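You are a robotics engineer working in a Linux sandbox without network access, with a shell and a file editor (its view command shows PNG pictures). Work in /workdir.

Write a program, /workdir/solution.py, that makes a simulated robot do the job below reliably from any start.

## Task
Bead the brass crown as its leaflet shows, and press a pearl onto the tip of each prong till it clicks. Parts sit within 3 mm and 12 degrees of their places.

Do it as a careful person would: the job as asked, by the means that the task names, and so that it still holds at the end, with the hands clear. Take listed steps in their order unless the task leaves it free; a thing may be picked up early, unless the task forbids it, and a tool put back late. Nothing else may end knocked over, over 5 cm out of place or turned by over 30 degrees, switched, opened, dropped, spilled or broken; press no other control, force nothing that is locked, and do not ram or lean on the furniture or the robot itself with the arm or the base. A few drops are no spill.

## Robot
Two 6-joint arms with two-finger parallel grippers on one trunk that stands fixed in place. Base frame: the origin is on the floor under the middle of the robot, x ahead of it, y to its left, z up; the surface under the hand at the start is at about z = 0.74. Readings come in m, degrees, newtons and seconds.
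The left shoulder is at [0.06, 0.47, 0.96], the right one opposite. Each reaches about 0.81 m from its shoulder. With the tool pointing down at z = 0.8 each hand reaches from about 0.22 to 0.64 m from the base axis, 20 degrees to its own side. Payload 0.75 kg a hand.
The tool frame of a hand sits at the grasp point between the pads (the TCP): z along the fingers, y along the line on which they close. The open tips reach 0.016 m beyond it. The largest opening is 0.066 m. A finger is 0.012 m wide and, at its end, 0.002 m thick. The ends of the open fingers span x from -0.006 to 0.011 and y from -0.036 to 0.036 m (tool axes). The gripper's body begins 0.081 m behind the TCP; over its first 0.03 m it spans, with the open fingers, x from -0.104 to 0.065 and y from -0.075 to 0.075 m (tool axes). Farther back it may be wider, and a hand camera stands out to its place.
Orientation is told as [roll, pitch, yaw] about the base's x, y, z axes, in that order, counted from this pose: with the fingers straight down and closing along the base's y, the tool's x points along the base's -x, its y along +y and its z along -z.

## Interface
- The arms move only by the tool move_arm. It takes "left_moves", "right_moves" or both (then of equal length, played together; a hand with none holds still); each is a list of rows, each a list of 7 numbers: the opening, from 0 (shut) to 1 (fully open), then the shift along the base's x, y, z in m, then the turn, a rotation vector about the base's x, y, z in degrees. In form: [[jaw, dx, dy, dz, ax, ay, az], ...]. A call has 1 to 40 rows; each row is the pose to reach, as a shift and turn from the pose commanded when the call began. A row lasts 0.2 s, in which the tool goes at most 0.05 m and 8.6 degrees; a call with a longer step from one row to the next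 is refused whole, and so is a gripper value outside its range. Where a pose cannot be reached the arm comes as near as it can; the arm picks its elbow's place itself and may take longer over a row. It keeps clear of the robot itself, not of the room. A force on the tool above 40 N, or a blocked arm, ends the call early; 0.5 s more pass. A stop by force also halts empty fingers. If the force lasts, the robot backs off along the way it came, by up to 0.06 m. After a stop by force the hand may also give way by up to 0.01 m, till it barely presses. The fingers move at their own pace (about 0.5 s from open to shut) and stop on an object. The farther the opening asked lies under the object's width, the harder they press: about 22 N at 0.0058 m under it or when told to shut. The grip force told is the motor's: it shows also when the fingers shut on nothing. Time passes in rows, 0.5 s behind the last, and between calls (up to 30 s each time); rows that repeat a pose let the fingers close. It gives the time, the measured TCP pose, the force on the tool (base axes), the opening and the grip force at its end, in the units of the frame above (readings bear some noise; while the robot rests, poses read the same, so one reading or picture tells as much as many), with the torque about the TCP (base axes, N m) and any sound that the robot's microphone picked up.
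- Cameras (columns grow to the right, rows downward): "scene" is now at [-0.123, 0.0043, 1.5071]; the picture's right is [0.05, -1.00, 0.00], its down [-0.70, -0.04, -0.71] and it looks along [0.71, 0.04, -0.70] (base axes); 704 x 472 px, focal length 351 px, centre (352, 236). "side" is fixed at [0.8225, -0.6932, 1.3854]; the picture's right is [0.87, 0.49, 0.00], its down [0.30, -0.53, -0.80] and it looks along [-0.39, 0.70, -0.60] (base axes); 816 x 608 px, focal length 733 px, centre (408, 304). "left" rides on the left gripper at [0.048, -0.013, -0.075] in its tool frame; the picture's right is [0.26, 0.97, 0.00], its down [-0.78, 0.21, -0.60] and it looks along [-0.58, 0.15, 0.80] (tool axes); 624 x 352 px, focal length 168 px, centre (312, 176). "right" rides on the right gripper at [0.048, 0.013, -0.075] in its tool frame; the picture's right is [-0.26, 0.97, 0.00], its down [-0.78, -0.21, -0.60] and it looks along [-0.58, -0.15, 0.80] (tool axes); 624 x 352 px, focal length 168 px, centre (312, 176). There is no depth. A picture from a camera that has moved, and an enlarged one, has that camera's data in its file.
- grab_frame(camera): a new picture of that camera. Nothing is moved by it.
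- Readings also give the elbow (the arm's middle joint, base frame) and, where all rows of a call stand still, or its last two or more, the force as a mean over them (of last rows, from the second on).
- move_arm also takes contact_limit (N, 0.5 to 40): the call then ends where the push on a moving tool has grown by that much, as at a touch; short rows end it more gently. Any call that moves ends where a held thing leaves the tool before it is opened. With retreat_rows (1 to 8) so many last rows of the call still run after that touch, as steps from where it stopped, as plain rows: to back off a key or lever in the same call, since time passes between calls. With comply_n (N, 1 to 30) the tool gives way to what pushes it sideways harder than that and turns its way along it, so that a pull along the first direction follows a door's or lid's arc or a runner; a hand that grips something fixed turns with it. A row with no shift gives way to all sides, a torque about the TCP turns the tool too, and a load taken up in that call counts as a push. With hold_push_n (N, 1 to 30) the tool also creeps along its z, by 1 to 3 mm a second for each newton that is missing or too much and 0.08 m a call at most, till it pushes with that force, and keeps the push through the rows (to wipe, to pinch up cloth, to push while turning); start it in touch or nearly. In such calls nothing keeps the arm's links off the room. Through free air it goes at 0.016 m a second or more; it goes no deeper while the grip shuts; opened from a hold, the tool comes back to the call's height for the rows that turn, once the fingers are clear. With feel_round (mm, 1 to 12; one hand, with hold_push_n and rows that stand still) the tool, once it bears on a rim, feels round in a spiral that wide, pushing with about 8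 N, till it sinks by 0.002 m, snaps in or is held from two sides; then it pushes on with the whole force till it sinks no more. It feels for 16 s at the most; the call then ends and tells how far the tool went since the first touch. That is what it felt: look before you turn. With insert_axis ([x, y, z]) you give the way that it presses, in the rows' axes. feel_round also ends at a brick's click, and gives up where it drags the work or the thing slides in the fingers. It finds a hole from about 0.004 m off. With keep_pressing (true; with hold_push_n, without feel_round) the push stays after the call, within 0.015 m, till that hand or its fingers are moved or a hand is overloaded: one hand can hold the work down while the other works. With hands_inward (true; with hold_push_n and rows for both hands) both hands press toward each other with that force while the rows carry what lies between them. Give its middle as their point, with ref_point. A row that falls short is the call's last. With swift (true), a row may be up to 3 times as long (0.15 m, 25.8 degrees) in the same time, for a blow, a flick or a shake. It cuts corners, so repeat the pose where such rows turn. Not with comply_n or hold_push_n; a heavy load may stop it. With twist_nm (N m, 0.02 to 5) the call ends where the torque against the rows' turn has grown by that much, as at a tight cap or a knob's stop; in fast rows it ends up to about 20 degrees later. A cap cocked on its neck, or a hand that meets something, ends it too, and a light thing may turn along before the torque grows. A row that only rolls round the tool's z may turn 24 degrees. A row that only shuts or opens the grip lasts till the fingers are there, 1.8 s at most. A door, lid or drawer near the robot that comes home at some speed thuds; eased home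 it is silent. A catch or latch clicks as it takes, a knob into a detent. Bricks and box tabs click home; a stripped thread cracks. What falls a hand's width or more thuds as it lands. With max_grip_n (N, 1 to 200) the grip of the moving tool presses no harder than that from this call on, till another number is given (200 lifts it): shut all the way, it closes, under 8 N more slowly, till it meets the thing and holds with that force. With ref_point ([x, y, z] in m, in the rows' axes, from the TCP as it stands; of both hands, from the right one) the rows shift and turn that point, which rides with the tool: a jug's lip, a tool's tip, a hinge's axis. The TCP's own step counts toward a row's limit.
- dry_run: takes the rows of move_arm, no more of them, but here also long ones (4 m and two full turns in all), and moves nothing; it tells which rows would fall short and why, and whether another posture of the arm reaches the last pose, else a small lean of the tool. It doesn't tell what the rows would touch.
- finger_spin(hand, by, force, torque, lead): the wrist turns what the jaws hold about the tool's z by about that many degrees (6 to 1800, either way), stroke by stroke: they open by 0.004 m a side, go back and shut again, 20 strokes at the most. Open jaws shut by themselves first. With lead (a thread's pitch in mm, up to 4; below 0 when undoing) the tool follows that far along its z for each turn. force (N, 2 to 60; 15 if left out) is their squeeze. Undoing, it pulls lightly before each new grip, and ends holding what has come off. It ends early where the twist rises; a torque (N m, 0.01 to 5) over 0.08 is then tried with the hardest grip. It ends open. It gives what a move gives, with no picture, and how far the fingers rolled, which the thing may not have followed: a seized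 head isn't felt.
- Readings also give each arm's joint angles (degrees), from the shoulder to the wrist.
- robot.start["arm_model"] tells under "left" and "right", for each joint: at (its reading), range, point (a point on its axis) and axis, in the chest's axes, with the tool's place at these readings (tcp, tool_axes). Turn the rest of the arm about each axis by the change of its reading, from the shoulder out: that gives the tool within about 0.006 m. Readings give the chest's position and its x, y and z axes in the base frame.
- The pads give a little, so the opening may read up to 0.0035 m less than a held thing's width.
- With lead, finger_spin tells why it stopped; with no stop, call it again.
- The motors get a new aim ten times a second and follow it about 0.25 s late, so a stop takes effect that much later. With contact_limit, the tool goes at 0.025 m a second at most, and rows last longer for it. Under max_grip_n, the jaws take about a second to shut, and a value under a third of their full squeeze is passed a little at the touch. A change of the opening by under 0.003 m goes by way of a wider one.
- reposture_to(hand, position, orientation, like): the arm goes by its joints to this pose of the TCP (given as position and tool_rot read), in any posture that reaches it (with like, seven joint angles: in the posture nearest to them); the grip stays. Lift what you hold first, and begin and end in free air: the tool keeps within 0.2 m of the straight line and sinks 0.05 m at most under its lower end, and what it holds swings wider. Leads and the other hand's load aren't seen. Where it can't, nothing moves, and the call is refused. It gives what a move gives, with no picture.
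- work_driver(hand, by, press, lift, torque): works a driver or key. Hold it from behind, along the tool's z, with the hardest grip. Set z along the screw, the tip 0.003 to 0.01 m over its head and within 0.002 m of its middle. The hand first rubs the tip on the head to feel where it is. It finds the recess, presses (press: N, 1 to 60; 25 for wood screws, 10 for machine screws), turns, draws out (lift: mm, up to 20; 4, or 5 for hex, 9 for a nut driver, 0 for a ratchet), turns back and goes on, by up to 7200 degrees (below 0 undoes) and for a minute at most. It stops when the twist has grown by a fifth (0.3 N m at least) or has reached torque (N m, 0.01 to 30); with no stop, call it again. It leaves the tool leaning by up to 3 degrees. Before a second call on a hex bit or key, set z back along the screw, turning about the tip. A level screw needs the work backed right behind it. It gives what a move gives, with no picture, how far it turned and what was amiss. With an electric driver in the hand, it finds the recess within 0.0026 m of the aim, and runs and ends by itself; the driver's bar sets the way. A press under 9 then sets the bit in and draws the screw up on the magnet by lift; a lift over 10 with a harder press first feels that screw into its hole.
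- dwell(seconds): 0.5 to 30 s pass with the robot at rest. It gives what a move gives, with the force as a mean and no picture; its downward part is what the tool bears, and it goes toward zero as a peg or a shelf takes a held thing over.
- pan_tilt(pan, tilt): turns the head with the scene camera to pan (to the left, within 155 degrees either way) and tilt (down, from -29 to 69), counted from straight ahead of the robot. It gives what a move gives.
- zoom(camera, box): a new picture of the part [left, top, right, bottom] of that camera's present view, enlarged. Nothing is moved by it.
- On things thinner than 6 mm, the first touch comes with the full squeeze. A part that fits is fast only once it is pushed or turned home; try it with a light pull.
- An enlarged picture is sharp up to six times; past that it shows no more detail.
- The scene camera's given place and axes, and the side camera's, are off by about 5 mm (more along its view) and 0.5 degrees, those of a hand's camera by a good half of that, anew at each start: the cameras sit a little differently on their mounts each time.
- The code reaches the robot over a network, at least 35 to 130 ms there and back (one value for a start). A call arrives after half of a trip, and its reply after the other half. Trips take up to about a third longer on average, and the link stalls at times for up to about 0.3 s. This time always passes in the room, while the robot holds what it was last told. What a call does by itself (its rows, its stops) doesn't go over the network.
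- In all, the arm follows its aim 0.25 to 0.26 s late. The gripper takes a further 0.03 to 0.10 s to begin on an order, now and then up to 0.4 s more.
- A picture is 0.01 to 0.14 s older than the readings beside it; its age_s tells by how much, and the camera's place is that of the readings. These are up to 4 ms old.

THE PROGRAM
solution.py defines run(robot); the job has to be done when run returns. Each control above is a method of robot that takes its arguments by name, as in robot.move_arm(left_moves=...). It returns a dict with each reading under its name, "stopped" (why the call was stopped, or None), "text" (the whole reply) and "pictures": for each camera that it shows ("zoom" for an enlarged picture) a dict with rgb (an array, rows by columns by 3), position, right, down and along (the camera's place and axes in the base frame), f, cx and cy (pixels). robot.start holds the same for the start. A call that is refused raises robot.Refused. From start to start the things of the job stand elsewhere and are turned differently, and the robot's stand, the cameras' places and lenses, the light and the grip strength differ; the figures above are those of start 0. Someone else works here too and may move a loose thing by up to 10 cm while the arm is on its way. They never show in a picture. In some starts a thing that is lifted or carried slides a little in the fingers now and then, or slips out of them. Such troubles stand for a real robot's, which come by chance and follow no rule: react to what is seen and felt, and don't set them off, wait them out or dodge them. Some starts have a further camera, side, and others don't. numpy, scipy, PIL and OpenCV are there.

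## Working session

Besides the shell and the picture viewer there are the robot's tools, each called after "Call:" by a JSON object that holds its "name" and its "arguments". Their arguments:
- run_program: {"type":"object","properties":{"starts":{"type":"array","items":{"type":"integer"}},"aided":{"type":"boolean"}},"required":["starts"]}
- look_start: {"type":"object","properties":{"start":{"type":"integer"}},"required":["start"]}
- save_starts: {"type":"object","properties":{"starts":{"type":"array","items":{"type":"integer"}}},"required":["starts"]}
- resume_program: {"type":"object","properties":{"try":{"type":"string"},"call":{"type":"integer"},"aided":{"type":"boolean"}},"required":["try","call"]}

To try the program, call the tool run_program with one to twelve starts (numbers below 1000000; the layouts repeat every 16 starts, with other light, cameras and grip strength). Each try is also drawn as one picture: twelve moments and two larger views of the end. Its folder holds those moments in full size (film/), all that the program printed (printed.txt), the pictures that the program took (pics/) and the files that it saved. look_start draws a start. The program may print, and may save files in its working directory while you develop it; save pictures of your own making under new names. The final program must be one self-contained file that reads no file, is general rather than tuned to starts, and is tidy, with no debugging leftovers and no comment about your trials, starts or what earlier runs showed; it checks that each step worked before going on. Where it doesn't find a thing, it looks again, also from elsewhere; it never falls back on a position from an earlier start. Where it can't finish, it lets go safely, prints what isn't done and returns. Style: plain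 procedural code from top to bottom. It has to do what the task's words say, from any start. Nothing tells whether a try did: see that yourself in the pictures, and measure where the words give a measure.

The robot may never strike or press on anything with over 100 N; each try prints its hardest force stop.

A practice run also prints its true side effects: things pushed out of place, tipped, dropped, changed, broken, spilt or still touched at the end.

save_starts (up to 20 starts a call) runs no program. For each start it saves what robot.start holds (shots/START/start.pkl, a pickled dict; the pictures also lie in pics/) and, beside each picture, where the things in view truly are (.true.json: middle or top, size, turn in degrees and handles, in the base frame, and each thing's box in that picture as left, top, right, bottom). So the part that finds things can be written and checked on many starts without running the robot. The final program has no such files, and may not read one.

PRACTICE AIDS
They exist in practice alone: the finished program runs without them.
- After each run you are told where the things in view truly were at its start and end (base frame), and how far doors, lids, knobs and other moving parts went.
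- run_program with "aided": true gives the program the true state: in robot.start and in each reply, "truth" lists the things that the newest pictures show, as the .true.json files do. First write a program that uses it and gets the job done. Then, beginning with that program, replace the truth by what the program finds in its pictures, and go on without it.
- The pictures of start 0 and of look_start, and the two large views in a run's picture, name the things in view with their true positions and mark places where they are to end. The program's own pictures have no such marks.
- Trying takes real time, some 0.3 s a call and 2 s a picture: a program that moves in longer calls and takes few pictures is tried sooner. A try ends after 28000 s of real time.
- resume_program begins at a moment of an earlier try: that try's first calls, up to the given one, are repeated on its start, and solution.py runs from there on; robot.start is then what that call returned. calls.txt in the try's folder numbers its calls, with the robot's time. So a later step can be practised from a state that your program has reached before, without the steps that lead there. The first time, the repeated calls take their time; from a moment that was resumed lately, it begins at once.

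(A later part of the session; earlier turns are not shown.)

```bash
cd /workdir; cat src/p2_vision.py src/p3_setup.py
```

```text
# ---------------------------------------------------------------- pictures

def picture_axes(picture):
    u, _, v = np.linalg.svd(np.array([picture["right"], picture["down"], picture["along"]]).T)
    return u @ v


def camera(cell, name):
    """The calibrated pose and the lens of a camera as it stands now."""
    if name == "scene":
        return dict(cell["head"])
    arm = cell["arms"][name]
    point, axes, _ = chain(arm, arm["now"])
    return dict(arm["optics"], eye=point + axes @ arm["eye"], axes=axes @ arm["lens"])


def project(view, points):
    local = (points - view["eye"]) @ view["axes"]
    return view["f"] * local[..., :2] / np.maximum(local[..., 2:], 1e-3) + view["centre"]


def pixels_per_mm(view, points):
    return view["f"] / np.maximum((points - view["eye"]) @ view["axes"][:, 2], 1e-3) / 1000


def onto_level(view, pixels, height):
    """Where the rays through these pixels meet a level plane."""
    flat = (pixels - view["centre"]) / view["f"]
    rays = np.concatenate([flat, np.ones_like(flat[..., :1])], axis=-1) @ view["axes"].T
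    return view["eye"] + rays * (height - view["eye"][2]) / np.minimum(rays[..., 2:], -1e-3)


def snap(cell, name, points, margin):
    """An enlarged picture that shows these points with a margin around them."""
    whole = camera(cell, name)
    points = np.reshape(points, (-1, 3))
    pixels, pad = project(whole, points), 1000 * margin * pixels_per_mm(whole, points)[:, None]
    low, high, size = (pixels - pad).min(0), (pixels + pad).max(0), 2 * whole["centre"]
    span = size * np.clip(((high - low) / size).max(), 1 / 6, 1)
    low = np.clip((low + high - span) / 2, 0, size - span)
    reply = cell["robot"].zoom(camera=name, box=np.r_[low, low + span].tolist())
    take_readings(cell, reply)
    picture = reply["pictures"]["zoom"]
    view = dict(camera(cell, name), rgb=picture["rgb"], f=picture["f"],
                centre=np.array([picture["cx"], picture["cy"]]))
    note("snap", name=name, view=dict(view), truth=reply.get("truth"), arm=dict(cell["arms"].get(name, {})), n=cell["robot"].n)  #dbg
    return prepared(view)


def ramp(values, low, high):
    return np.clip((values - low) / (high - low), 0, 1)


def prepared(view):
    """Add a smoothed picture, and maps of how much each pixel looks like each colour."""
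    smooth = cv2.GaussianBlur(view["rgb"].astype(np.float32), (0, 0), 0.7)
    hue, sat, val = cv2.split(cv2.cvtColor(smooth / 255, cv2.COLOR_RGB2HSV))

    def tint(middle, half, soft):
        return ramp(-np.abs((hue - middle + 180) % 360 - 180), -half - soft, -half)

    view["smooth"] = smooth
    view["hidden"] = np.zeros(hue.shape, np.float32)
    view["maps"] = {
        "brass": np.maximum(tint(49, 13, 6) * ramp(sat + 0.25 * ramp(val, 0.9, 1), 0.27, 0.42),
                            tint(55, 15, 10) * ramp(val, 0.96, 0.99)),
        "red": tint(354, 14, 10) * ramp(sat, 0.2, 0.55),
        "green": tint(142, 26, 14) * ramp(sat, 0.2, 0.5),
        "blue": tint(222, 15, 12) * ramp(sat, 0.25, 0.62),
        "yellow": tint(52, 10, 8) * ramp(sat, 0.2, 0.55),
        "orange": tint(23, 8, 6) * ramp(sat, 0.55, 0.7),
        "purple": tint(277, 22, 8) * ramp(sat, 0.25, 0.4),
        "teal": tint(185, 14, 6) * ramp(sat, 0.36, 0.5),
        "wood": tint(29, 11, 6) * ramp(sat, 0.2, 0.32),
        "white": ramp(-sat, -0.36, -0.2) * ramp(val, 0.3, 0.45),
        "finger": ramp(-val, -0.55, -0.4) * ramp(-sat, -0.4, -0.25),
        "pearl": (smooth * np.float32([1, 1.05, 1.2])).min(2) / 25,
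    }
    return view


def sample(image, pixels):
    pixels = (pixels - 0.5).astype(np.float32)
    return cv2.remap(image, pixels[..., 0], pixels[..., 1], cv2.INTER_LINEAR, borderMode=cv2.BORDER_REPLICATE)


def in_sight(view, pixels):
    height, width = view["hidden"].shape
    inside = np.all((pixels > 3) & (pixels < [width - 3, height - 3]), axis=-1)
    return inside & (sample(view["hidden"], pixels[None])[0] < 0.1)


def hide(view, body):
    """Mark the pixels of a convex body, so that no other outline is sought there."""
    hull = cv2.convexHull(project(view, body).clip(-5000, 5000).astype(np.int32))
    cv2.fillConvexPoly(view["hidden"], hull, 1.0)
    cv2.polylines(view["hidden"], [hull], True, 1.0, 7)


# ---------------------------------------------------------------- models and their outlines

def silhouette(view, body, pose, count):
    """Points along the outline of a convex body, and their outward normals in the picture."""
    pixels = project(view, body @ pose[0].T + pose[1])
    ring = cv2.convexHull(pixels.astype(np.float32), returnPoints=False)[:, 0]
    ring = np.r_[ring, ring[0]]
    sides = np.diff(pixels[ring], axis=0)
    run = np.r_[0, np.cumsum(np.linalg.norm(sides, axis=1))]
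    marks = (np.arange(count) + 0.5) / count * run[-1]
    points = np.column_stack([np.interp(marks, run, body[ring, k]) for k in range(3)])
    return points, unit(sides[np.searchsorted(run, marks) - 1][:, ::-1] * [1, -1])


def part_body(kind):
    """Points on a part's surface, counted from the middle of its underside."""
    heights, radii = np.array(PROFILES[kind]) / 1000
    angles = np.radians(np.arange(0, 360, 10))
    return np.column_stack([np.outer(radii, np.cos(angles)).ravel(), np.outer(radii, np.sin(angles)).ravel(),
                            np.repeat(heights, len(angles))])


def part_height(kind):
    return PROFILES[kind][0][-1] / 1000


def part_radius(kind):
    return max(PROFILES[kind][1]) / 1000


def part_outline(view, pose, kind):
    points, normals = silhouette(view, part_body(kind), pose, 72)
    return points, normals, np.full(len(points), kind)


def finger_bodies(gap):
    return [(FINGER + [0, gap / 2, 0]) * [1, side, 1] for side in (1, -1)]


def finger_outline(view, pose, gap):
    points, normals = map(np.vstack, zip(*[silhouette(view, body, pose, 220) for body in finger_bodies(gap)]))
    near = points[:, 2] > -0.016
    return points[near], normals[near], np.full(near.sum(), "finger")


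def crown_outline(view, pose, _=None):
    """Points on the edges of the crown's gems, band, cups and prongs."""
    eye = (view["eye"] - pose[1]) @ pose[0]
    pieces = []

    def add(points, outward, across, colour):
        pieces.append((points, outward, np.cross(outward, across), np.full(len(points), colour)))

    circle = np.radians(np.arange(0, 360, 30))
    for gem in range(72):
        out = -np.array([np.cos(np.radians(5 * gem)), np.sin(np.radians(5 * gem)), 0])
        middle = 0.07586 * out - 0.01494 * UP
        sight = unit(eye - middle)
        if sight @ out > 0.35:
            side = unit(np.cross(sight, UP))
            rim = np.outer(np.cos(circle), side) + np.outer(np.sin(circle), np.cross(sight, side))
            foot = 0.985 * unit(rim - np.outer(rim @ out, out)) + 0.172 * out
            edge = np.where((rim @ out > 0.172)[:, None], rim, foot)
            add(middle + 0.00215 * edge, rim, sight, ("red", "white", "green", "white")[gem % 4])
    angles = np.radians(np.arange(0, 360, 2.5))
    out = np.c_[np.cos(angles), np.sin(angles), 0 * angles]
    out = out[np.abs(angles[:, None] - PRONG_ANGLES).min(1) > 0.13]
    facing = (unit((eye - RING * out)[:, :2]) * out[:, :2]).sum(1)
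    add(0.07536 * out[facing > 0.3] - 0.0029 * UP, -out[facing > 0.3], UP, "brass")
    add(0.07623 * out[facing < -0.15] - 0.0029 * UP, out[facing < -0.15], UP, "brass")
    for cup, length in zip(CUPS, PRONG_LENGTHS):
        sight = unit(eye - cup)
        side = unit(np.cross(sight, UP))
        shaft = cup + np.outer(np.arange(0.007, length - 0.002, 0.0017), UP)
        for sign in (1, -1):
            add(shaft + sign * 0.0012 * side, np.tile(sign * side, (len(shaft), 1)), sight, "brass")
        add(np.tile(cup + (length - 0.00015) * UP, (2, 1)), np.tile(UP, (2, 1)), sight, "brass")
        arc = np.radians([-70, -55, -40, 40, 55, 70])
        rim = np.outer(np.cos(arc), np.cross(side, UP)) + np.outer(np.sin(arc), side)
        add(cup + 0.00575 * rim, rim, UP, "brass")
    points, outward, along, colours = map(np.concatenate, zip(*pieces))

    def in_picture(direction):
        return np.subtract(*project(view, np.array([points + 1e-4 * direction, points]) @ pose[0].T + pose[1]))

    normals = unit(in_picture(along)[:, ::-1] * [1, -1])
    return points, normals * np.sign((normals * in_picture(outward)).sum(1))[:, None], colours


# ---------------------------------------------------------------- fitting models to pictures

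def slide(view, outline, detail, pose, reach):
    """Slide a model across the picture to where most of its edges show. Gives pose and share."""
    points, normals, colours = outline(view, pose, detail)
    points = points @ pose[0].T + pose[1]
    scale = np.median(pixels_per_mm(view, points))
    step = max(1, round(0.5 * scale))
    span = int(1000 * reach * scale / step)
    height, width = np.array(view["hidden"].shape) // step
    spots = (project(view, points) // step).astype(int) + span
    usable = np.all((spots >= 0) & (spots < [width + 2 * span, height + 2 * span]), axis=1)
    sectors = np.round(np.arctan2(normals[:, 1], normals[:, 0]) / np.radians(45)) % 8
    grid = np.dstack(np.meshgrid(np.arange(width), np.arange(height))) + 0.5

    def small(image):
        return cv2.resize(image[:height * step, :width * step], (width, height), interpolation=cv2.INTER_AREA)

    scores = np.zeros((2 * span + 1, 2 * span + 1), np.float32)
    for colour, sector in sorted(set(zip(colours[usable], sectors[usable]))):
        likeness = small(view["maps"][colour])
        across = max(1.2, 0.8 * scale / step) * turn(2, np.radians(45 * sector))[:2, 0]
        falls = np.clip(sample(likeness, grid - across) - sample(likeness, grid + across), 0, 1)
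        falls = cv2.GaussianBlur(falls * (1 - small(view["hidden"])), (0, 0), 0.8)
        falls = np.pad(falls, 2 * span)
        for column, row in spots[usable & (colours == colour) & (sectors == sector)]:
            scores += falls[row:row + 2 * span + 1, column:column + 2 * span + 1]
    off = np.linspace(-1, 1, 2 * span + 1)**2
    row, column = np.unravel_index((scores * (1 - 0.25 * (off + off[:, None]))).argmax(), scores.shape)
    shift = np.array([column - span, row - span, 0]) * step / scale / 1000
    return (pose[0], pose[1] + view["axes"] @ shift), scores[row, column] / len(points)


def find_edges(view, pixels, normals, colours, reach, scale):
    """Seek each outline point's edge along its normal. Gives the edges and which were found."""
    offsets = np.arange(-max(2, round(reach * scale)), max(2, round(reach * scale)) + 0.01, 0.5)

    def along(image, shift, chosen=slice(None)):
        return sample(image, pixels[chosen, None] + normals[chosen, None] * (offsets[:, None] + shift))

    contrast = np.linalg.norm(along(view["smooth"], 0.5) - along(view["smooth"], -0.5), axis=2)
    fall = np.zeros_like(contrast)
    for colour in set(colours):
        likeness, chosen = view["maps"][colour], colours == colour
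        for depth in (max(2, 0.3 * scale), max(3, 0.7 * scale)):
            fall[chosen] += (along(likeness, -depth, chosen) - along(likeness, depth, chosen)) / 2
    scores = contrast * ramp(fall, 0.15, 0.5) * np.exp(-0.5 * (offsets / (offsets[-1] + 1))**2)
    each = np.arange(len(pixels))
    window = np.clip(scores.argmax(1), 2, len(offsets) - 3)[:, None] + np.arange(-2, 3)
    peak = np.clip(window[each, contrast[each[:, None], window].argmax(1)], 1, len(offsets) - 2)
    before, top, after = (contrast[each, peak + k] for k in (-1, 0, 1))
    between = np.clip(0.5 * (before - after) / np.minimum(before - 2 * top + after, -1e-6), -1, 1)
    edges = pixels + normals * (offsets[peak] + 0.5 * between)[:, None]
    return edges, (scores.max(1) > 3) & (top >= before) & (top >= after) & in_sight(view, edges)


def fit(view, outline, detail, pose, free_turn, reaches=(2.5, 1.8, 1.2, 0.8, 0.6)):
    """Draw a model onto the edges next to it, seeking them within so many millimetres.

    free_turn (degrees) is about how far it may turn. Gives the pose, the number of outline
    points that lie on an edge, and the number that are in sight.
    """
    first = pose
    for reach in reaches:
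        points, normals, colours = outline(view, pose, detail)
        placed = points @ pose[0].T + pose[1]
        pixels, scale = project(view, placed), np.median(pixels_per_mm(view, placed))
        edges, found = find_edges(view, pixels, normals, colours, reach, scale)
        if found.sum() < 12:
            return pose, 0, len(points)
        middle = placed[found].mean(0)
        turned = spin_between(first[0], pose[0])

        def misfit(x):
            moved = (placed[found] - middle) @ spin(x[:3]).T + middle + x[3:]
            return np.r_[((project(view, moved) - edges[found]) * normals[found]).sum(1), 50 * x[3:]]

        x, noise = np.zeros(6), max(0.45, 0.2 * reach * scale)
        slopes = np.column_stack([misfit(d) - misfit(x) for d in 1e-6 * np.eye(6)]) / 1e-6
        hold = np.eye(3, 6) / np.radians(free_turn)
        for _ in range(6):
            errors = misfit(x)
            weights = 1 / np.sqrt(1 + (errors / noise)**2)
            x = x - np.linalg.lstsq(np.vstack([slopes * weights[:, None], hold]),
                                    np.r_[errors * weights, hold[:, :3] @ (x[:3] + turned)], rcond=None)[0]
        pose = spin(x[:3]) @ pose[0], spin(x[:3]) @ (pose[1] - middle) + middle + x[3:]
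    good = np.abs(misfit(x)[:-3]) < max(1.0, 0.15 * scale)
    view["fit"] = dict(pixels=pixels, edges=edges[found], good=good, errors=misfit(x)[:-3])  #dbg
    return pose, int(good.sum()), int(in_sight(view, pixels).sum())


def find_crown(view, pose, reach):
    """The crown's pose from a rough guess, trying other distances and turns, or None."""
    sight = unit(pose[1] - view["eye"])
    best, best_share = None, 0.45
    for depth, roll in itertools.product((0, -0.012, 0.012), (0, -2.5, 2.5)):
        guess = spin(np.radians(roll) * sight) @ pose[0], pose[1] + depth * sight
        guess, _ = slide(view, crown_outline, None, guess, reach)
        guess, good, seen = fit(view, crown_outline, None, guess, 3, (4, 3, 2.5, 1.8, 1.2, 0.8, 0.6))
        if good > max(80, best_share * seen):
            best, best_share = guess, good / seen
        if best_share > 0.66:
            break
    note("crownfit", pose=best, share=best_share, seen=seen)  #dbg
    return best


def fit_part(view, kind, pose, reaches=(1.5, 0.6, 0.25), sizes=range(-8, 9)):
    """Shift and size a part's outline till it runs along an edge all round, however faint.

    Gives the pose and the share of the visible outline that lies on an edge.
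    """
    body, shades = part_body(kind), np.log(view["smooth"] + 30)
    for reach in reaches:
        points, normals = silhouette(view, body, pose, 120)
        points = points @ pose[0].T + pose[1]
        pixels, scale = project(view, points), pixels_per_mm(view, points).mean()
        step = max(reach * scale / 8, 0.1)
        offsets = step * np.arange(-40, 41)
        rays = pixels[:, None] + normals[:, None] * offsets[:, None]

        def change(width):
            return np.linalg.norm(sample(shades, rays + normals[:, None] * width / 2)
                                  - sample(shades, rays - normals[:, None] * width / 2), axis=2)

        slope = change(max(1.0, step))
        around = np.mean([np.roll(slope, round(k / step), 1) for k in (-2.5, -1.5, 1.5, 2.5)], axis=0)
        scores = np.clip((slope - 0.6 * around) / (slope + 0.03), 0, 1) * ramp(slope, 0, 0.06)
        if kind != "pearl":
            scores *= 1 - 0.7 * sample(view["maps"][kind], rays + normals[:, None] * max(2.5, 0.3 * scale))
        seen = in_sight(view, pixels)
        if seen.sum() < 30:
            return pose, 0
        moves = np.array(list(itertools.product(range(-8, 9), range(-8, 9), sizes)))
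        picks = np.rint(moves @ np.c_[normals, np.ones(120)][seen].T).astype(int) + 40
        totals = scores[np.flatnonzero(seen), picks].mean(1)
        weights = np.clip(totals - 0.97 * totals.max(), 0, None) + 1e-9 * (totals == totals.max())
        right, down, growth = step * weights @ moves / weights.sum()
        middle = points.mean(0)
        spot = project(view, middle) + [right, down]
        depth = (middle - view["eye"]) @ view["axes"][:, 2]
        depth /= 1 + growth / ((pixels - pixels.mean(0)) * normals).sum(1).mean()
        goal = view["eye"] + depth * view["axes"] @ np.r_[(spot - view["centre"]) / view["f"], 1]
        pose = pose[0], pose[1] + goal - middle
    view["scores"] = scores  #dbg
    return pose, totals.max()


# ---------------------------------------------------------------- getting ready

def optics(picture):
    return dict(f=picture["f"], centre=np.array([picture["cx"], picture["cy"]]))


def new_arm(start, name):
    point, axes = read_pose(start, name)
    picture = start["pictures"][name]
    return dict(name=name, side=SIDES[name], jaw=1.0, errors=[], toe=TOE, twist=np.eye(3), optics=optics(picture),
                eye=axes.T @ (picture["position"] - point), lens=axes.T @ picture_axes(picture))


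def rest_posture(arm):
    return posture(arm, np.array([0.3, 0.47 * arm["side"], 0.95]), leaning(0, 5))


def aim_head(cell, tilt):
    cell["robot"].pan_tilt(pan=0, tilt=tilt)
    picture = cell["robot"].grab_frame(camera="scene")["pictures"]["scene"]
    cell["head"] = dict(optics(picture), eye=np.array(picture["position"]), axes=picture_axes(picture))


def calibrate_fingers(cell, arm, tilt):
    """Find where the fingertips truly are in the hand's own picture."""
    anchor(cell, arm, posture(arm, np.array([0.33, 0.3 * arm["side"], 0.93]), leaning(-25 * arm["side"], tilt)))
    toe, axes = hand_pose(arm, arm["now"])
    view = snap(cell, arm["name"], [toe + side * 0.034 * axes[:, 1] for side in (1, -1)], 0.016)
    point, tool, _ = chain(arm, arm["now"])
    pose, _ = slide(view, finger_outline, arm["gap"], (tool @ arm["twist"], point + tool @ arm["toe"]), 0.012)
    pose, good, seen = fit(view, finger_outline, arm["gap"], pose, 0.2, (4, 2.5, 1.5, 1, 0.6, 0.4))
    say("fingers", arm["name"], good, seen, tool.T @ (pose[1] - point) - TOE)  #dbg
    if good < max(50, 0.5 * seen):
        return False
    arm["toe"], arm["twist"] = tool.T @ (pose[1] - point), tool.T @ pose[0]
    return True


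def hide_hand(view, arm):
    toe, axes = hand_pose(arm, arm["now"])
    for body in finger_bodies(arm["gap"]):
        hide(view, body @ axes.T + toe)


def calibrate_head(cell, tilt):
    """Find the crown, and correct the head camera so that it sees it level and at its height."""
    aim_head(cell, tilt)
    ahead = np.array([0.57, 0, TABLE + CUP_HEIGHT])
    seen = find_crown(snap(cell, "scene", ahead, 0.19), (np.eye(3), ahead), 0.15)
    if seen is not None:
        seen = find_crown(snap(cell, "scene", seen[1], 0.09), seen, 0.01)
    if seen is None:
        return False
    head = cell["head"]
    level = spin(0.6 * np.cross(seen[0][:, 2], UP))
    middle = head["eye"] + level @ (seen[1] - head["eye"])
    sight = unit(middle - head["eye"])
    shift = (sight + UP * sight[2]) * (ahead[2] - middle[2]) / (2 * sight[2])
    head.update(axes=level @ head["axes"], eye=head["eye"] + shift)
    cell["crown"] = turn(2, np.arctan2(seen[0][1, 0], seen[0][0, 0])), middle + shift
    cell["stand"] = middle + shift
    return True


def calibrate_hand(cell, arm, tilt):
    """Look at the crown, and correct the hand so that it sees it where the head does."""
    axes, middle = cell["crown"]
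    toe = middle - 0.09 * unit((middle - shoulder(arm)) * [1, 1, 0]) + 0.085 * UP
    travel(cell, arm, posture(arm, toe, leaning(bearing(arm, toe), tilt)))
    view = snap(cell, arm["name"], middle + CUPS @ axes.T, 0.04)
    hide_hand(view, arm)
    seen = find_crown(view, cell["crown"], 0.03)
    if seen is None:
        return False
    point, tool, _ = chain(arm, arm["now"])
    for place, turned in (("toe", "twist"), ("eye", "lens")):
        moved = middle + axes @ seen[0].T @ (point + tool @ arm[place] - seen[1])
        arm[place], arm[turned] = tool.T @ (moved - point), tool.T @ axes @ seen[0].T @ tool @ arm[turned]
    return True
```

```bash
cd /workdir; cat src/p4_survey.py src/p5_plan.py src/dev.py build.py tools.py
```

```text
# ---------------------------------------------------------------- surveying the table

def from_above(views, colour, height):
    """How much each millimetre of a level plane over the table looks like a colour."""
    x, y = np.meshgrid(GRID_X, GRID_Y, indexing="ij")
    likeness = np.zeros(x.shape, np.float32)
    for view in views:
        pixels = project(view, np.dstack([x, y, np.full(x.shape, TABLE + height)]))
        shown = np.all((pixels > 0) & (pixels < view["hidden"].shape[::-1]), axis=-1)
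        likeness = np.maximum(likeness, sample(view["maps"][colour], pixels) * shown)
    return likeness


def tray_ring(inset, spacing):
    """Points around a tray, so far inside its outer edge."""
    corners = (TRAY_HALF - inset) * np.array([[1, 1, 0], [-1, 1, 0], [-1, -1, 0], [1, -1, 0], [1, 1, 0]])
    return np.vstack([np.linspace(a, b, int(np.linalg.norm(b - a) / spacing), endpoint=False)
                      for a, b in zip(corners, corners[1:])])


def find_trays(cell, views):
    """The poses of the trays to the left and right of the crown, by their wooden rims."""
    levels = [(cv2.GaussianBlur(from_above(views, "wood", height), (0, 0), 1), tray_ring(inset, 0.008))
              for height, inset in ((0.002, 0.001), (0.011, 0.0015), (0.011, 0.0065))]
    trays = {}
    for name, side in SIDES.items():
        best = np.array([cell["stand"][0], cell["stand"][1] + 0.25 * side, 0])
        for step, counts in ((0.004, (15, 20, 5)), (0.0007, (6, 6, 5))):
            guesses = best + np.array(list(itertools.product(*[range(-n, n + 1) for n in counts]))) * step * [1, 1, 9]
            x, y, yaw = guesses.T[..., None]
            scores = 0
            for wood, ring in levels:
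                rows = x + ring[:, 0] * np.cos(yaw) - ring[:, 1] * np.sin(yaw) - GRID_X[0]
                columns = y + ring[:, 0] * np.sin(yaw) + ring[:, 1] * np.cos(yaw) - GRID_Y[0]
                scores = scores + sample(wood, 1000 * np.dstack([columns, rows]) + 0.5).mean(1) / len(levels)
            best = guesses[scores.argmax()]
        note("trays", best=scores.max())  #dbg
        if scores.max() > 0.45:
            trays[name] = turn(2, best[2]), np.r_[best[:2], TABLE]
    return trays


def floor_at(cell, point):
    """The height of what a part would stand on here."""
    if np.linalg.norm((point - cell["stand"])[:2]) < STAND_RADIUS:
        return TABLE + STAND_HEIGHT
    for axes, middle in cell["trays"].values():
        if np.all(np.abs((point - middle) @ axes)[:2] < TRAY_HALF[:2]):
            return TABLE + TRAY_FLOOR
    return TABLE


def blobs(view, kind):
    """Pixels at which a round patch of a part's colour and size stands out from its ground."""
    height, width = view["hidden"].shape
    size = 1000 * part_radius(kind) * pixels_per_mm(view, onto_level(view, np.array([width, height]) / 2, TABLE))
    likeness = 4 * np.log(view["maps"][kind] + 1) if kind == "pearl" else view["maps"][kind]
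    soft = cv2.GaussianBlur(likeness, (0, 0), 0.2 * size)
    steps = [np.rint(1.6 * size * turn(2, angle)[:2, 0]).astype(int) for angle in np.radians(np.arange(0, 360, 30))]
    around = np.sort([np.roll(soft, step, (0, 1)) for step in steps], axis=0)[-3]
    contrast = cv2.GaussianBlur(likeness, (0, 0), 0.45 * size) - around
    peaks = (contrast == cv2.dilate(contrast, np.ones((15, 15)))) & (contrast > (0.08 if kind == "pearl" else 0.3))
    return np.argwhere(peaks)[np.argsort(-contrast[peaks])][:40, ::-1] + 0.5


def find_parts(cell, views):
    """The loose parts that these pictures of the head show."""
    found = []
    for view, kind in itertools.product(views, PROFILES):
        half = UP * part_height(kind) / 2
        for pixel in blobs(view, kind):
            guess = onto_level(view, pixel, TABLE + 0.003 + half[2])
            if not (0.22 < guess[0] < cell["stand"][0] + 0.165 and abs(guess[1]) < 0.6):
                continue
            level = floor_at(cell, guess) + half[2]
            pose, share = fit_part(view, kind, (np.eye(3), onto_level(view, pixel, level) - half), (3, 1))
            pixel = project(view, pose[1] + half)
            middle = onto_level(view, pixel, level)
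            size = np.linalg.norm(middle - view["eye"]) / np.linalg.norm(pose[1] + half - view["eye"])
            inner = pixel + np.array([[[0, 0], [3, 3], [-3, 3], [3, -3], [-3, -3], [0, 5], [5, 0], [-5, 0]]])
            score = share * np.median(sample(view["maps"]["white" if kind == "pearl" else kind], inner))
            score -= abs(np.log(size))
            if score > 0.37 and not on_crown(cell, view, middle):
                found.append(dict(kind=kind, foot=middle - half, score=score))
    parts = []
    for part in sorted(found, key=lambda part: -part["score"]):
        if all(np.linalg.norm(part["foot"] - other["foot"]) > 0.012 for other in parts):
            parts.append(part)
    return parts


def on_crown(cell, view, point):
    """Whether a point lies on the line of sight to one of the parts that are already threaded."""
    return any(np.linalg.norm(np.cross(foot + UP * part_height(kind) / 2 - point, unit(point - view["eye"]))) < 0.007
               for kind, foot in threaded(cell, cell["crown"]))


def threaded(cell, crown):
    """The kind and the foot of every part on the prongs."""
    return [(kind, seat(crown, prong, stack[:k])) for prong, stack in enumerate(cell["stacks"])
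            for k, kind in enumerate(stack)]


def seat(crown, prong, stack):
    return crown[1] + crown[0] @ (CUPS[prong] + UP * sum(part_height(kind) - 0.0003 for kind in stack))


def prong_tip(crown, prong):
    return crown[1] + crown[0] @ (CUPS[prong] + UP * PRONG_LENGTHS[prong])


def posts(points, radius, top):
    """Obstacles are upright cylinders: rows of x, y, radius and the height of the top."""
    points = np.reshape(points, (-1, 3))
    return np.column_stack([points[:, :2], np.full(len(points), radius), np.broadcast_to(top, len(points))])


def find_furniture(cell, views):
    """The trays, the cloth pouches, the crown's stand and the leaflet behind it, as obstacles."""
    pieces = [posts(cell["stand"], STAND_RADIUS, TABLE + STAND_HEIGHT)]
    for name, (axes, middle) in cell["trays"].items():
        pieces.append(posts(tray_ring(0.004, 0.004) @ axes.T + middle, 0.0042, TABLE + TRAY_RIM))
        pieces.append(posts(np.array(TRAY_PINS[name]) @ axes.T + middle, 0.0005, TABLE + TRAY_FLOOR + 0.004))
    cloth = np.maximum(from_above(views, "teal", 0.003), from_above(views, "purple", 0.003)) > 0.5
    rows, columns = 8 * np.argwhere(cv2.erode(cloth.astype(np.uint8), np.ones((7, 7)))[::8, ::8]).T
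    behind = GRID_X[rows] > cell["stand"][0] + 0.09
    pieces.append(posts(np.c_[GRID_X[rows], GRID_Y[columns], 0 * rows][behind], 0.005, TABLE + 0.025))
    for height, across in itertools.product(np.arange(0.03, 0.25, 0.04), np.arange(-0.26, 0.27, 0.02)):
        pieces.append(posts(cell["stand"] + [0.16 + 0.4 * height, across, 0], 0.015, TABLE + height))
    return np.vstack(pieces)


def survey(cell):
    """With both arms out of the way, map the table from the head."""
    for arm in cell["arms"].values():
        rest(cell, arm)
    views = [snap(cell, "scene", list(itertools.product((0.28, 0.78), (y - 0.2, y + 0.2), [TABLE])), 0)
             for y in (0.38, 0, -0.38)]
    cell["trays"] = find_trays(cell, views)
    cell["furniture"] = find_furniture(cell, views)
    cell["parts"] = find_parts(cell, views)
    say("survey", " ".join(p["kind"][:2] + "%d" % (100 * p["score"]) for p in cell["parts"]))  #dbg
    note("survey", parts=[dict(p) for p in cell["parts"]], trays=cell["trays"], furniture=cell["furniture"], crown=cell["crown"], stand=cell["stand"])  #dbg


# ---------------------------------------------------------------- choosing grips and paths

def obstacles(cell, but_part=None, but_prong=None):
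    """All that a hand must keep clear of, without the part or the prong that it works on."""
    crown = cell["crown"]
    angles = np.radians(np.arange(0, 360, 3))
    band = crown[1] + RING * np.c_[np.cos(angles), np.sin(angles), 0 * angles]
    pieces = [cell["furniture"], posts(band, 0.002, crown[1][2] - 0.003)]
    things = [(part["kind"], part["foot"]) for part in cell["parts"] if part is not but_part]
    for prong, stack in enumerate(cell["stacks"]):
        if prong != but_prong:
            tip = prong_tip(crown, prong)
            pieces += [posts(tip, 0.0012, tip[2]), posts(tip, 0.006, crown[1][2])]
            things += [(kind, seat(crown, prong, stack[:k])) for k, kind in enumerate(stack)]
    for kind, foot in things:
        for width, height in ((1, 0.75), (0.75, 1)):
            pieces.append(posts(foot, width * part_radius(kind), foot[2] + height * part_height(kind)))
    return np.vstack(pieces)


def hand_points(gaps):
    """Points on the edges of a hand, from its toe and in its axes, with the fingers at these gaps."""
    depths = np.array([0, 2, 4, 7, 10, 14, 19, 25, 32, 40, 52, 66, 80]) / 1000
    edges = [np.c_[np.interp(depths, (0, 0.04, 0.08), xs), np.interp(depths, (0, 0.04, 0.08), ys), -depths]
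             for xs, ys in FINGER_EDGES]
    finger = np.vstack(edges + [[[-0.003, 0.0015, 0], [-0.0065, 0.0015, 0]]])
    fingers = [(finger + [0, gap / 2, 0]) * [1, side, 1] for gap in gaps for side in (1, -1)]
    body = [(x, y, z) for x, half, z in BODY_EDGES for y in np.linspace(-half, half, int(half / 0.006) + 1)]
    return np.vstack(fingers + [body])


def clearance(toe, axes, points, walls):
    """The least room that a hand has; its far parts need more, as their place is less sure."""
    placed = toe + points @ axes.T
    doubt = 0.06 * np.linalg.norm(points, axis=1)
    room = np.min((placed[:, 2] - TABLE - doubt)[doubt > 0.004])
    low = placed[:, 2] - doubt < walls[:, 3].max(initial=0) + 0.02
    near = np.all((walls[:, :2] + walls[:, 2:3] + 0.02 > placed[:, :2].min(0))
                  & (walls[:, :2] - walls[:, 2:3] - 0.02 < placed[:, :2].max(0)), axis=1)
    placed, doubt, walls = placed[low], doubt[low], walls[near]
    aside = np.hypot(placed[:, :1] - walls[:, 0], placed[:, 1:2] - walls[:, 1]) - walls[:, 2]
    above = placed[:, 2:] - walls[:, 3]
    gaps = np.hypot(aside.clip(0), above.clip(0)) + np.maximum(aside, above).clip(max=0)
    return min(room, np.min(gaps - doubt[:, None], initial=1))


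def grip_offset(kind, heading, tilt):
    """From a part's foot to the toe, so that its waist lies well within the fingertips."""
    back = (part_height(kind) / 2 - 0.0012) * np.tan(np.radians(45 - tilt))
    return 0.0012 * UP - back * turn(2, np.radians(heading))[:, 0]


def best_grip(arm, kind, foot, tilt, walls, spares, failed=()):
    """The heading and the opening at which a leaning hand has the most room around a part."""
    best = dict(cost=np.inf)
    walls = walls[walls[:, 3] > foot[2] + 0.002] if foot[2] < TABLE + CUP_HEIGHT - 0.01 else walls
    for offset, spare in itertools.product(sorted(range(-80, 81, 8), key=abs), spares):
        heading = bearing(arm, foot) + offset
        cost = (offset / 28)**2 + 350 * (spares[0] - spare)
        cost += sum(12 * np.exp(-((heading - other) / 15)**2) for other in failed)
        if cost >= best["cost"]:
            continue
        axes, toe = leaning(heading, tilt), foot + grip_offset(kind, heading, tilt)
        beyond = 0.012 * unit((foot - shoulder(arm)) * [1, 1, 0])
        if any(posture(arm, toe + beyond + UP * height, axes) is None for height in (0, 0.05)):
            continue
        width = 2 * part_radius(kind)
        points = hand_points((width, width + spare, width + 2 * spare))
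        sight = np.linspace(axes.T @ (foot + 0.005 * UP - toe), arm["eye"] - arm["toe"], 20)[2:10]
        room = clearance(toe, axes, np.vstack([points, sight]), walls)
        cost += 0.5 * max(0, 4.5 - 1000 * room)**2
        if cost < best["cost"]:
            best = dict(cost=cost, arm=arm, heading=heading, tilt=tilt, foot=foot, joints=posture(arm, toe, axes),
                        jaw=(width + 2 * spare) / FULL_GAP)
            best["room"] = room  #dbg
    return best


def cheapest(options):
    return min(options, key=lambda option: option["cost"], default=dict(cost=np.inf))


def pick_grips(cell, arm, part, tilts):
    walls = obstacles(cell, but_part=part)
    failed = [heading for place, name, heading in cell["failed"]
              if name == arm["name"] and np.linalg.norm(place - part["foot"]) < 0.008]
    return [best_grip(arm, part["kind"], part["foot"], tilt, walls, (0.008, 0.005, 0.003), failed) for tilt in tilts]


def free_spots(walls, near):
    """Places on the bare table in front of the crown, the nearest first."""
    spots = [np.array([x, y, TABLE]) for x in np.arange(0.31, 0.46, 0.035) for y in np.arange(-0.35, 0.36, 0.035)]
    spots = [spot for spot in spots if np.min(np.linalg.norm(walls[:, :2] - spot[:2], axis=1) - walls[:, 2]) > 0.035]
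    return sorted(spots, key=lambda spot: np.linalg.norm(spot - near))


def plan_relay(cell, part, taker):
    """How to move a part to a free spot from which an arm can take it to the crown."""
    kind, walls, options = part["kind"], obstacles(cell, but_part=part), []
    for giver in cell["arms"].values():
        grips = [dict(grip, cost=grip["cost"] + ((grip["tilt"] - 30) / 12)**2)
                 for grip in pick_grips(cell, giver, part, TABLE_TILTS) if grip["cost"] < np.inf]
        take = cheapest(grips)
        if take["cost"] == np.inf:
            continue
        for spot in free_spots(walls, part["foot"]):
            cost = take["cost"] + 6 * np.linalg.norm(spot - part["foot"])
            if cost < cheapest(options)["cost"]:
                leave = best_grip(giver, kind, spot, take["tilt"], walls, (0.005,))
                retake = best_grip(taker, kind, spot, CROWN_TILTS[1], walls, (0.008,))
                options.append(dict(cost=cost + leave["cost"] + retake["cost"], part=part, take=take, leave=leave))
    return cheapest(options)


def lacking(cell, kind):
    """How many parts of a kind are still to go onto the crown."""
    return sum(list(step.values()).count(kind) for step in STEPS) - sum(stack.count(kind) for stack in cell["stacks"])


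def plan_next(cell, wanted):
    """The easiest next move toward filling these prongs: straight onto one, or to a free spot."""
    direct, takers, takes = [], {}, {}
    parts = [part for kind in sorted(set(wanted.values()))
             for part in [part for part in cell["parts"] if part["kind"] == kind][:lacking(cell, kind)]]
    for (prong, kind), arm in itertools.product(wanted.items(), cell["arms"].values()):
        goal = seat(cell["crown"], prong, cell["stacks"][prong]) + UP * LAST_SLIDE * (kind != "pearl")
        walls = obstacles(cell, but_prong=prong)
        leaves = [best_grip(arm, kind, goal, tilt, walls, (0.004, 0.002)) for tilt in CROWN_TILTS]
        if cheapest(leaves)["cost"] < takers.get(prong, (np.inf,))[0]:
            takers[prong] = cheapest(leaves)["cost"], arm
        for index, part in enumerate(parts):
            if part["kind"] != kind or cheapest(leaves)["cost"] == np.inf:
                continue
            if (index, arm["name"]) not in takes:
                takes[index, arm["name"]] = pick_grips(cell, arm, part, CROWN_TILTS)
            for take, leave, tilt in zip(takes[index, arm["name"]], leaves, CROWN_TILTS):
                cost = take["cost"] + leave["cost"] + ((tilt - 38) / 6)**2
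                order = 2 * (arm is not cell["busy"]) - 4 * arm["side"] * part["foot"][1] - 0.5 * (prong == 3)
                direct.append(dict(cost=cost + order, effort=cost, part=part, take=take, leave=leave, prong=prong))
    easy = cheapest(option for option in direct if option["effort"] < 7)
    if easy["cost"] < np.inf:
        return easy
    relays = []
    for part in parts:
        needy = [takers[prong] for prong in takers if wanted[prong] == part["kind"]]
        if needy and part.get("relayed", 0) < 2:
            effort, taker = min(needy, key=lambda need: need[0])
            relay = plan_relay(cell, part, taker)
            relays.append(dict(relay, cost=relay["cost"] + effort + 4))
    return cheapest([dict(option, cost=option["effort"]) for option in direct] + relays)


def travel(cell, arm, goal, jaw=None):
    """Go to a posture over a path that is no higher than it needs to be."""
    for other in cell["arms"].values():
        if other is not arm and other is cell["busy"]:
            rest(cell, other)
    cell["busy"] = arm
    ends = arm["now"], goal
    heights = [hand_pose(arm, end)[0][2] for end in ends]
    points, walls = hand_points((arm["gap"], FULL_GAP * (jaw or 0))), obstacles(cell)
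    for height in np.arange(TABLE + 0.04, TABLE + 0.15, 0.01):
        start, end = (shifted(arm, joints, UP * max(0, height - z)) for joints, z in zip(ends, heights))
        if all(clearance(*hand_pose(arm, joints), points, walls) > 0.014 for joints in stretch(arm, start, end, 0.012)):
            break
    note("travel", height=height)  #dbg
    path = [start] * int(height > heights[0]) + [end] + [goal] * int(height > heights[1])
    return move(cell, arm, path, jaw)


def rest(cell, arm):
    if arm is cell["busy"]:
        travel(cell, arm, rest_posture(arm))
        cell["busy"] = None


import pickle as _pk, time as _tm, traceback as _tb
_LOG = []
def note(tag, **kw): _LOG.append(dict(tag=tag, **kw))
_N = [0]
def say(*a):
    def f(x):
        if isinstance(x, np.ndarray): return '[' + ' '.join('%.1f' % (1000 * v) for v in x) + ']'
        if isinstance(x, (float, np.floating)): return '%.4f' % x
        return str(x)
    s = '%4d ' % _N[0] + ' '.join(map(f, a)); note('say', text=s)
    with open('say.txt', 'a') as h: h.write(s + '\n')
    if a[0] in ('SETBACK', 'NOT SEEN'): print(s)
class _W:
    def __init__(s, r): s._r = r; s.start = r.start; s.Refused = r.Refused; s.n = 0; s.truth = r.start.get('truth')
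    def __getattr__(s, k):
        f = getattr(s._r, k)
        def g(**kw):
            t = _tm.time(); r = f(**kw); s.n += 1; _N[0] = s.n
            if r.get('truth') is not None: s.truth = r['truth']
            d = {a: b for a, b in r.items() if a != 'pictures'}
            d['pictures'] = {a: {x: y for x, y in b.items() if x != 'rgb'} for a, b in (r.get('pictures') or {}).items()}
            _LOG.append(dict(tag='call', n=s.n, name=k, kw=kw, r=d, wall=_tm.time() - t))
            return r
        return g
_run = run
def run(robot):
    np.set_printoptions(suppress=True, precision=4, linewidth=200)
    t = _tm.time()
    try: _run(_W(robot))
    except Exception: print(_tb.format_exc())
    finally: _pk.dump(_LOG, open('log.pkl', 'wb')); print('wall %.0f cpu %.0f' % (_tm.time() - t, _tm.process_time()))
import sys,glob
# usage: build.py dev|final [extra body]
mode=sys.argv[1]
s=''.join(open(f).read() for f in sorted(glob.glob('/workdir/src/p*.py')))
if mode=='final':
    s=''.join(l for l in s.splitlines(True) if '#dbg' not in l)
    s=s.rstrip('\n')+'\n'
else:
    for f in sys.argv[2:]: s+='\n'+open(f).read()
    if mode=='dev': s+='\n'+open('/workdir/src/dev.py').read()
    else: s+='\ndef note(*a,**k): pass\ndef say(*a): pass\n'
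open('/workdir/'+('lib.py' if mode=='lib' else 'solution.py'),'w').write(s)
from lib import *
import pickle,json
from mont import mont
np.set_printoptions(suppress=True,precision=4,linewidth=200)
def load(f): return pickle.load(open(f if f.endswith('.pkl') else f'/workdir/runs/{f}/log.pkl','rb'))
def old(p): return prepared(dict(rgb=p['rgb'],f=p['f'],centre=np.array([p['cx'],p['cy']]),eye=np.array(p['position']),axes=picture_axes(p)))
def draw(view,im=None,k=2):
    if im is None: im=cv2.resize(view['rgb'][...,::-1],None,fx=k,fy=k,interpolation=cv2.INTER_CUBIC)
    d=view.pop('fit',None)
    if d:
        for p in d['pixels']:
            if np.abs(p).max()<5000: cv2.circle(im,tuple((p*k).astype(int)),1,(255,0,0),-1)
        for p,g in zip(d['edges'],d['good']): cv2.circle(im,tuple((p*k).astype(int)),1,(255,0,255) if g else (0,0,0),-1)
    return im
A=['008_start0']+[f'009_start{k}' for k in range(1,9)]+[f'010_start{k}' for k in range(9,16)]
def snaps(L): return [e for e in L if e['tag']=='snap']
```

View /workdir/start0/pics/000_scene.png

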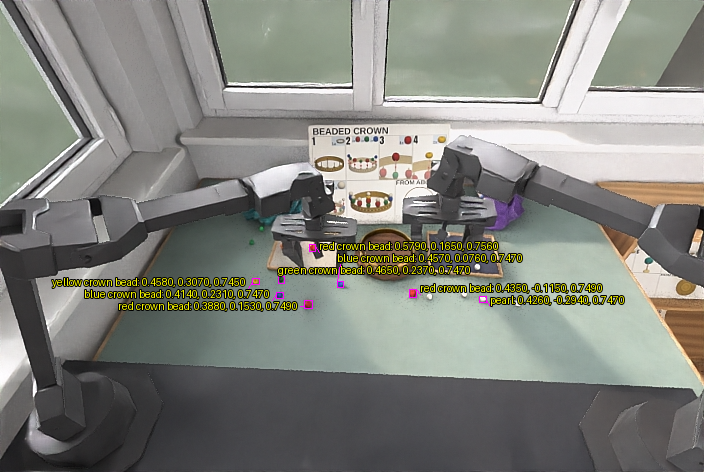

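```bash
cd /workdir; cat t24.py; echo ------; cat t19.py; echo -----; cat t16.py; echo ----; cat t17.py; ls runs; du -sh runs; df -h /workdir | tail -1
```

```text
# fixed-depth tracking of the held part in the crown views
from tools import *
import sys
for r in sys.argv[1:]:
    L=load(r);row=[]
    for i,e in enumerate(L+[dict(tag='plan',plan={},hand='')]):
        if e['tag']=='plan':
            if row: print(r[-7:],n0,'%-6s'%kind,' | '.join(row[:6]))
            P=e['plan'];held=None;row=[]
        if e['tag']=='snap': s=e
        if e['tag']=='play': now=e['now']
        if e['tag']=='say' and e['text'].split()[1]=='gap':
            toe,ax=hand_pose(s['arm'],now);held=ax.T@(loc['foot']-toe)*[1,0,1];kind=loc['kind']
        if e['tag']=='locate':
            loc=e
            if held is not None and len(row)<6 and 'prong' in P:
                if not row: n0=s['n']
                v=prepared(dict(s['view']));toe,ax=hand_pose(s['arm'],s['arm']['now']);f=toe+ax@held
                out=''
                for hid in (0,1):
                    if hid: hide_hand(v,s['arm'])
                    p,sh=fit_part(v,kind,(np.eye(3),f),(3,1,.3),(0,));d=ax.T@(p[1]-f)*1000
                    out+=' %4.1f %4.1f %.2f'%(d[0],d[1],sh)
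                row.append(out)
------
# pick-based against prong-based depth of the held part
from tools import *
import sys
out=[]
for r in sys.argv[1:]:
    L=load(r);foot=None;held=None;seq=[]
    for i,e in enumerate(L):
        if e['tag']=='plan': P=e['plan'];seq=[];held=None;hand=e['hand'];feet=[]
        if e['tag']=='snap': s=e
        if e['tag']=='locate': loc=e
        if e['tag']=='crownfit': cr=e['pose']
        if e['tag']=='play': now=e['now']
        if e['tag']=='say':
            w=e['text'].split()
            if w[1]=='see': feet.append(loc['foot']);pick=(s,loc)
            if w[1]=='gap':
                arm=s['arm'];toe,ax=hand_pose(arm,now);held=ax.T@(feet[-1]-toe)
                eye=arm['twist'].T@(arm['eye']-arm['toe']);ray=unit(held+ax.T@UP*part_height(loc['kind'])/2-eye)
                dd=[(ax.T@(f-feet[-1]))@ray for f in feet[:-1]]
            if w[1] in('over','lowered') and 'held' in w:
                toe,ax=hand_pose(s['arm'],s['arm']['now']);h=ax.T@(loc['foot']-toe);d=(h-held)@ray;perp=(h-held)-d*ray
                tip=prong_tip(cr,P['prong']);hh=part_height(loc['kind'])/2*UP;c=loc['foot']+hh;u=unit(c-s['view']['eye'])
                t=np.linalg.lstsq(np.c_[u,-cr[0][:,2]],tip-c,rcond=None)[0];z=(c+t[0]*u-hh-tip)[2]
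                seq.append((w[1],d,perp,d+t[0],z,s['n']))
        if (e['tag']=='plan' or i==len(L)-1): pass
        if e['tag']=='say' and w[1]=='lowered' and 'held' in w:
            k,d,perp,dp,z,n=seq[-1]
            print(r[-7:],n,hand[0],'%-6s'%loc['kind'],P['prong'],'held',(held*1000).round(1),'earlier',(np.array(dd)*1000).round(1),'over',(np.array([q[1] for q in seq if q[0]=='over'][-3:])*1000).round(1),'perp',(np.array([perp[0]/ray[2],perp[1]])*1000).round(1),'| prong %.1f z %.1f'%(dp*1000,z*1000))
-----
# truth trace of one kind over a call range
from tools import *
import sys
L=load(sys.argv[1]);a,b=int(sys.argv[2]),int(sys.argv[3]);kinds=sys.argv[4].split(',') if len(sys.argv)>4 else [];n=0
last={}
for e in L:
    if e['tag']=='call': n=e['n']
    if not a<=n<=b: continue
    if e['tag']=='call':
        r=e['r'];h=[k[:-6] for k in e['kw'] if k.endswith('_moves')] or [e['kw'].get('camera') or e['kw'].get('hand')];h=h[0]
        s='%d %s %s t%.1f'%(n,e['name'][:4],h,r.get('time',0))
        if h in SIDES and h+'_position' in r: s+=' rows%d p%s F%s g%.1f'%(len(e['kw'].get(h+'_moves',[])),np.round(np.array(r[h+'_position'])*1000,1),r[h+'_force'],1000*r[h+'_finger_gap'])
        print(s,r.get('stopped') or '',r.get('heard') or '')
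        for i,t in enumerate(r.get('truth') or []):
            if t['name'].split()[0] in kinds:
                k=(t['name'],tuple(t['centre']),t['tilt'])
                if k not in last: print('       ',t['name'].split()[0],t['centre'],'tilt',t['tilt'])
                last[k]=1
    if e['tag']=='say': print('   >>',e['text'][5:110])
    if e['tag']=='travel': print('   travel',e['height'])
    if e['tag']=='crownfit': print('   crown',None if e['pose'] is None else e['pose'][1],round(e['share'],2),e['seen'])
    if e['tag']=='locate': print('   locate share %.2f like %.2f'%(e['share'],e['likeness']),e['foot'],((e['foot']-e['guess'])*1000).round(1))
----
# montage of the snaps with given call numbers
from tools import *
import sys
L=load(sys.argv[1]);want=[int(a) for a in sys.argv[2:]];ims=[]
for e in snaps(L):
    if e['n'] in want:
        im=np.ascontiguousarray(e['view']['rgb'][...,::-1]);im=cv2.resize(im,(640,int(640*im.shape[0]/im.shape[1])),interpolation=cv2.INTER_AREA)
        im=np.pad(im,((0,max(0,430-im.shape[0])),(0,0),(0,0)))[:430] if any(x['name']=='scene' for x in snaps(L) if x['n'] in want) else im
        cv2.putText(im,str(e['n']),(5,20),0,.7,(0,0,255),2);ims.append(im)
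ims+=[0*ims[0]]*(len(ims)%2)
cv2.imwrite('/workdir/pics/m.png',np.vstack([np.hstack(ims[k:k+2]) for k in range(0,len(ims),2)]))
002_start0
003_start0
004_start0
005_start0
005_start1
005_start13
005_start6
006_start0
006_start2
006_start3
006_start5
007_start0
007_start3
007_start5
008_start0
009_start1
009_start2
009_start3
009_start4
009_start5
009_start6
009_start7
009_start8
010_start10
010_start11
010_start12
010_start13
010_start14
010_start15
010_start9
011_start0
012_start0
013_start0
013_start4
014_start0
014_start12
014_start14
014_start3
1.4G	runs
/dev/vda        252G  3.1G   79G   4% /
```

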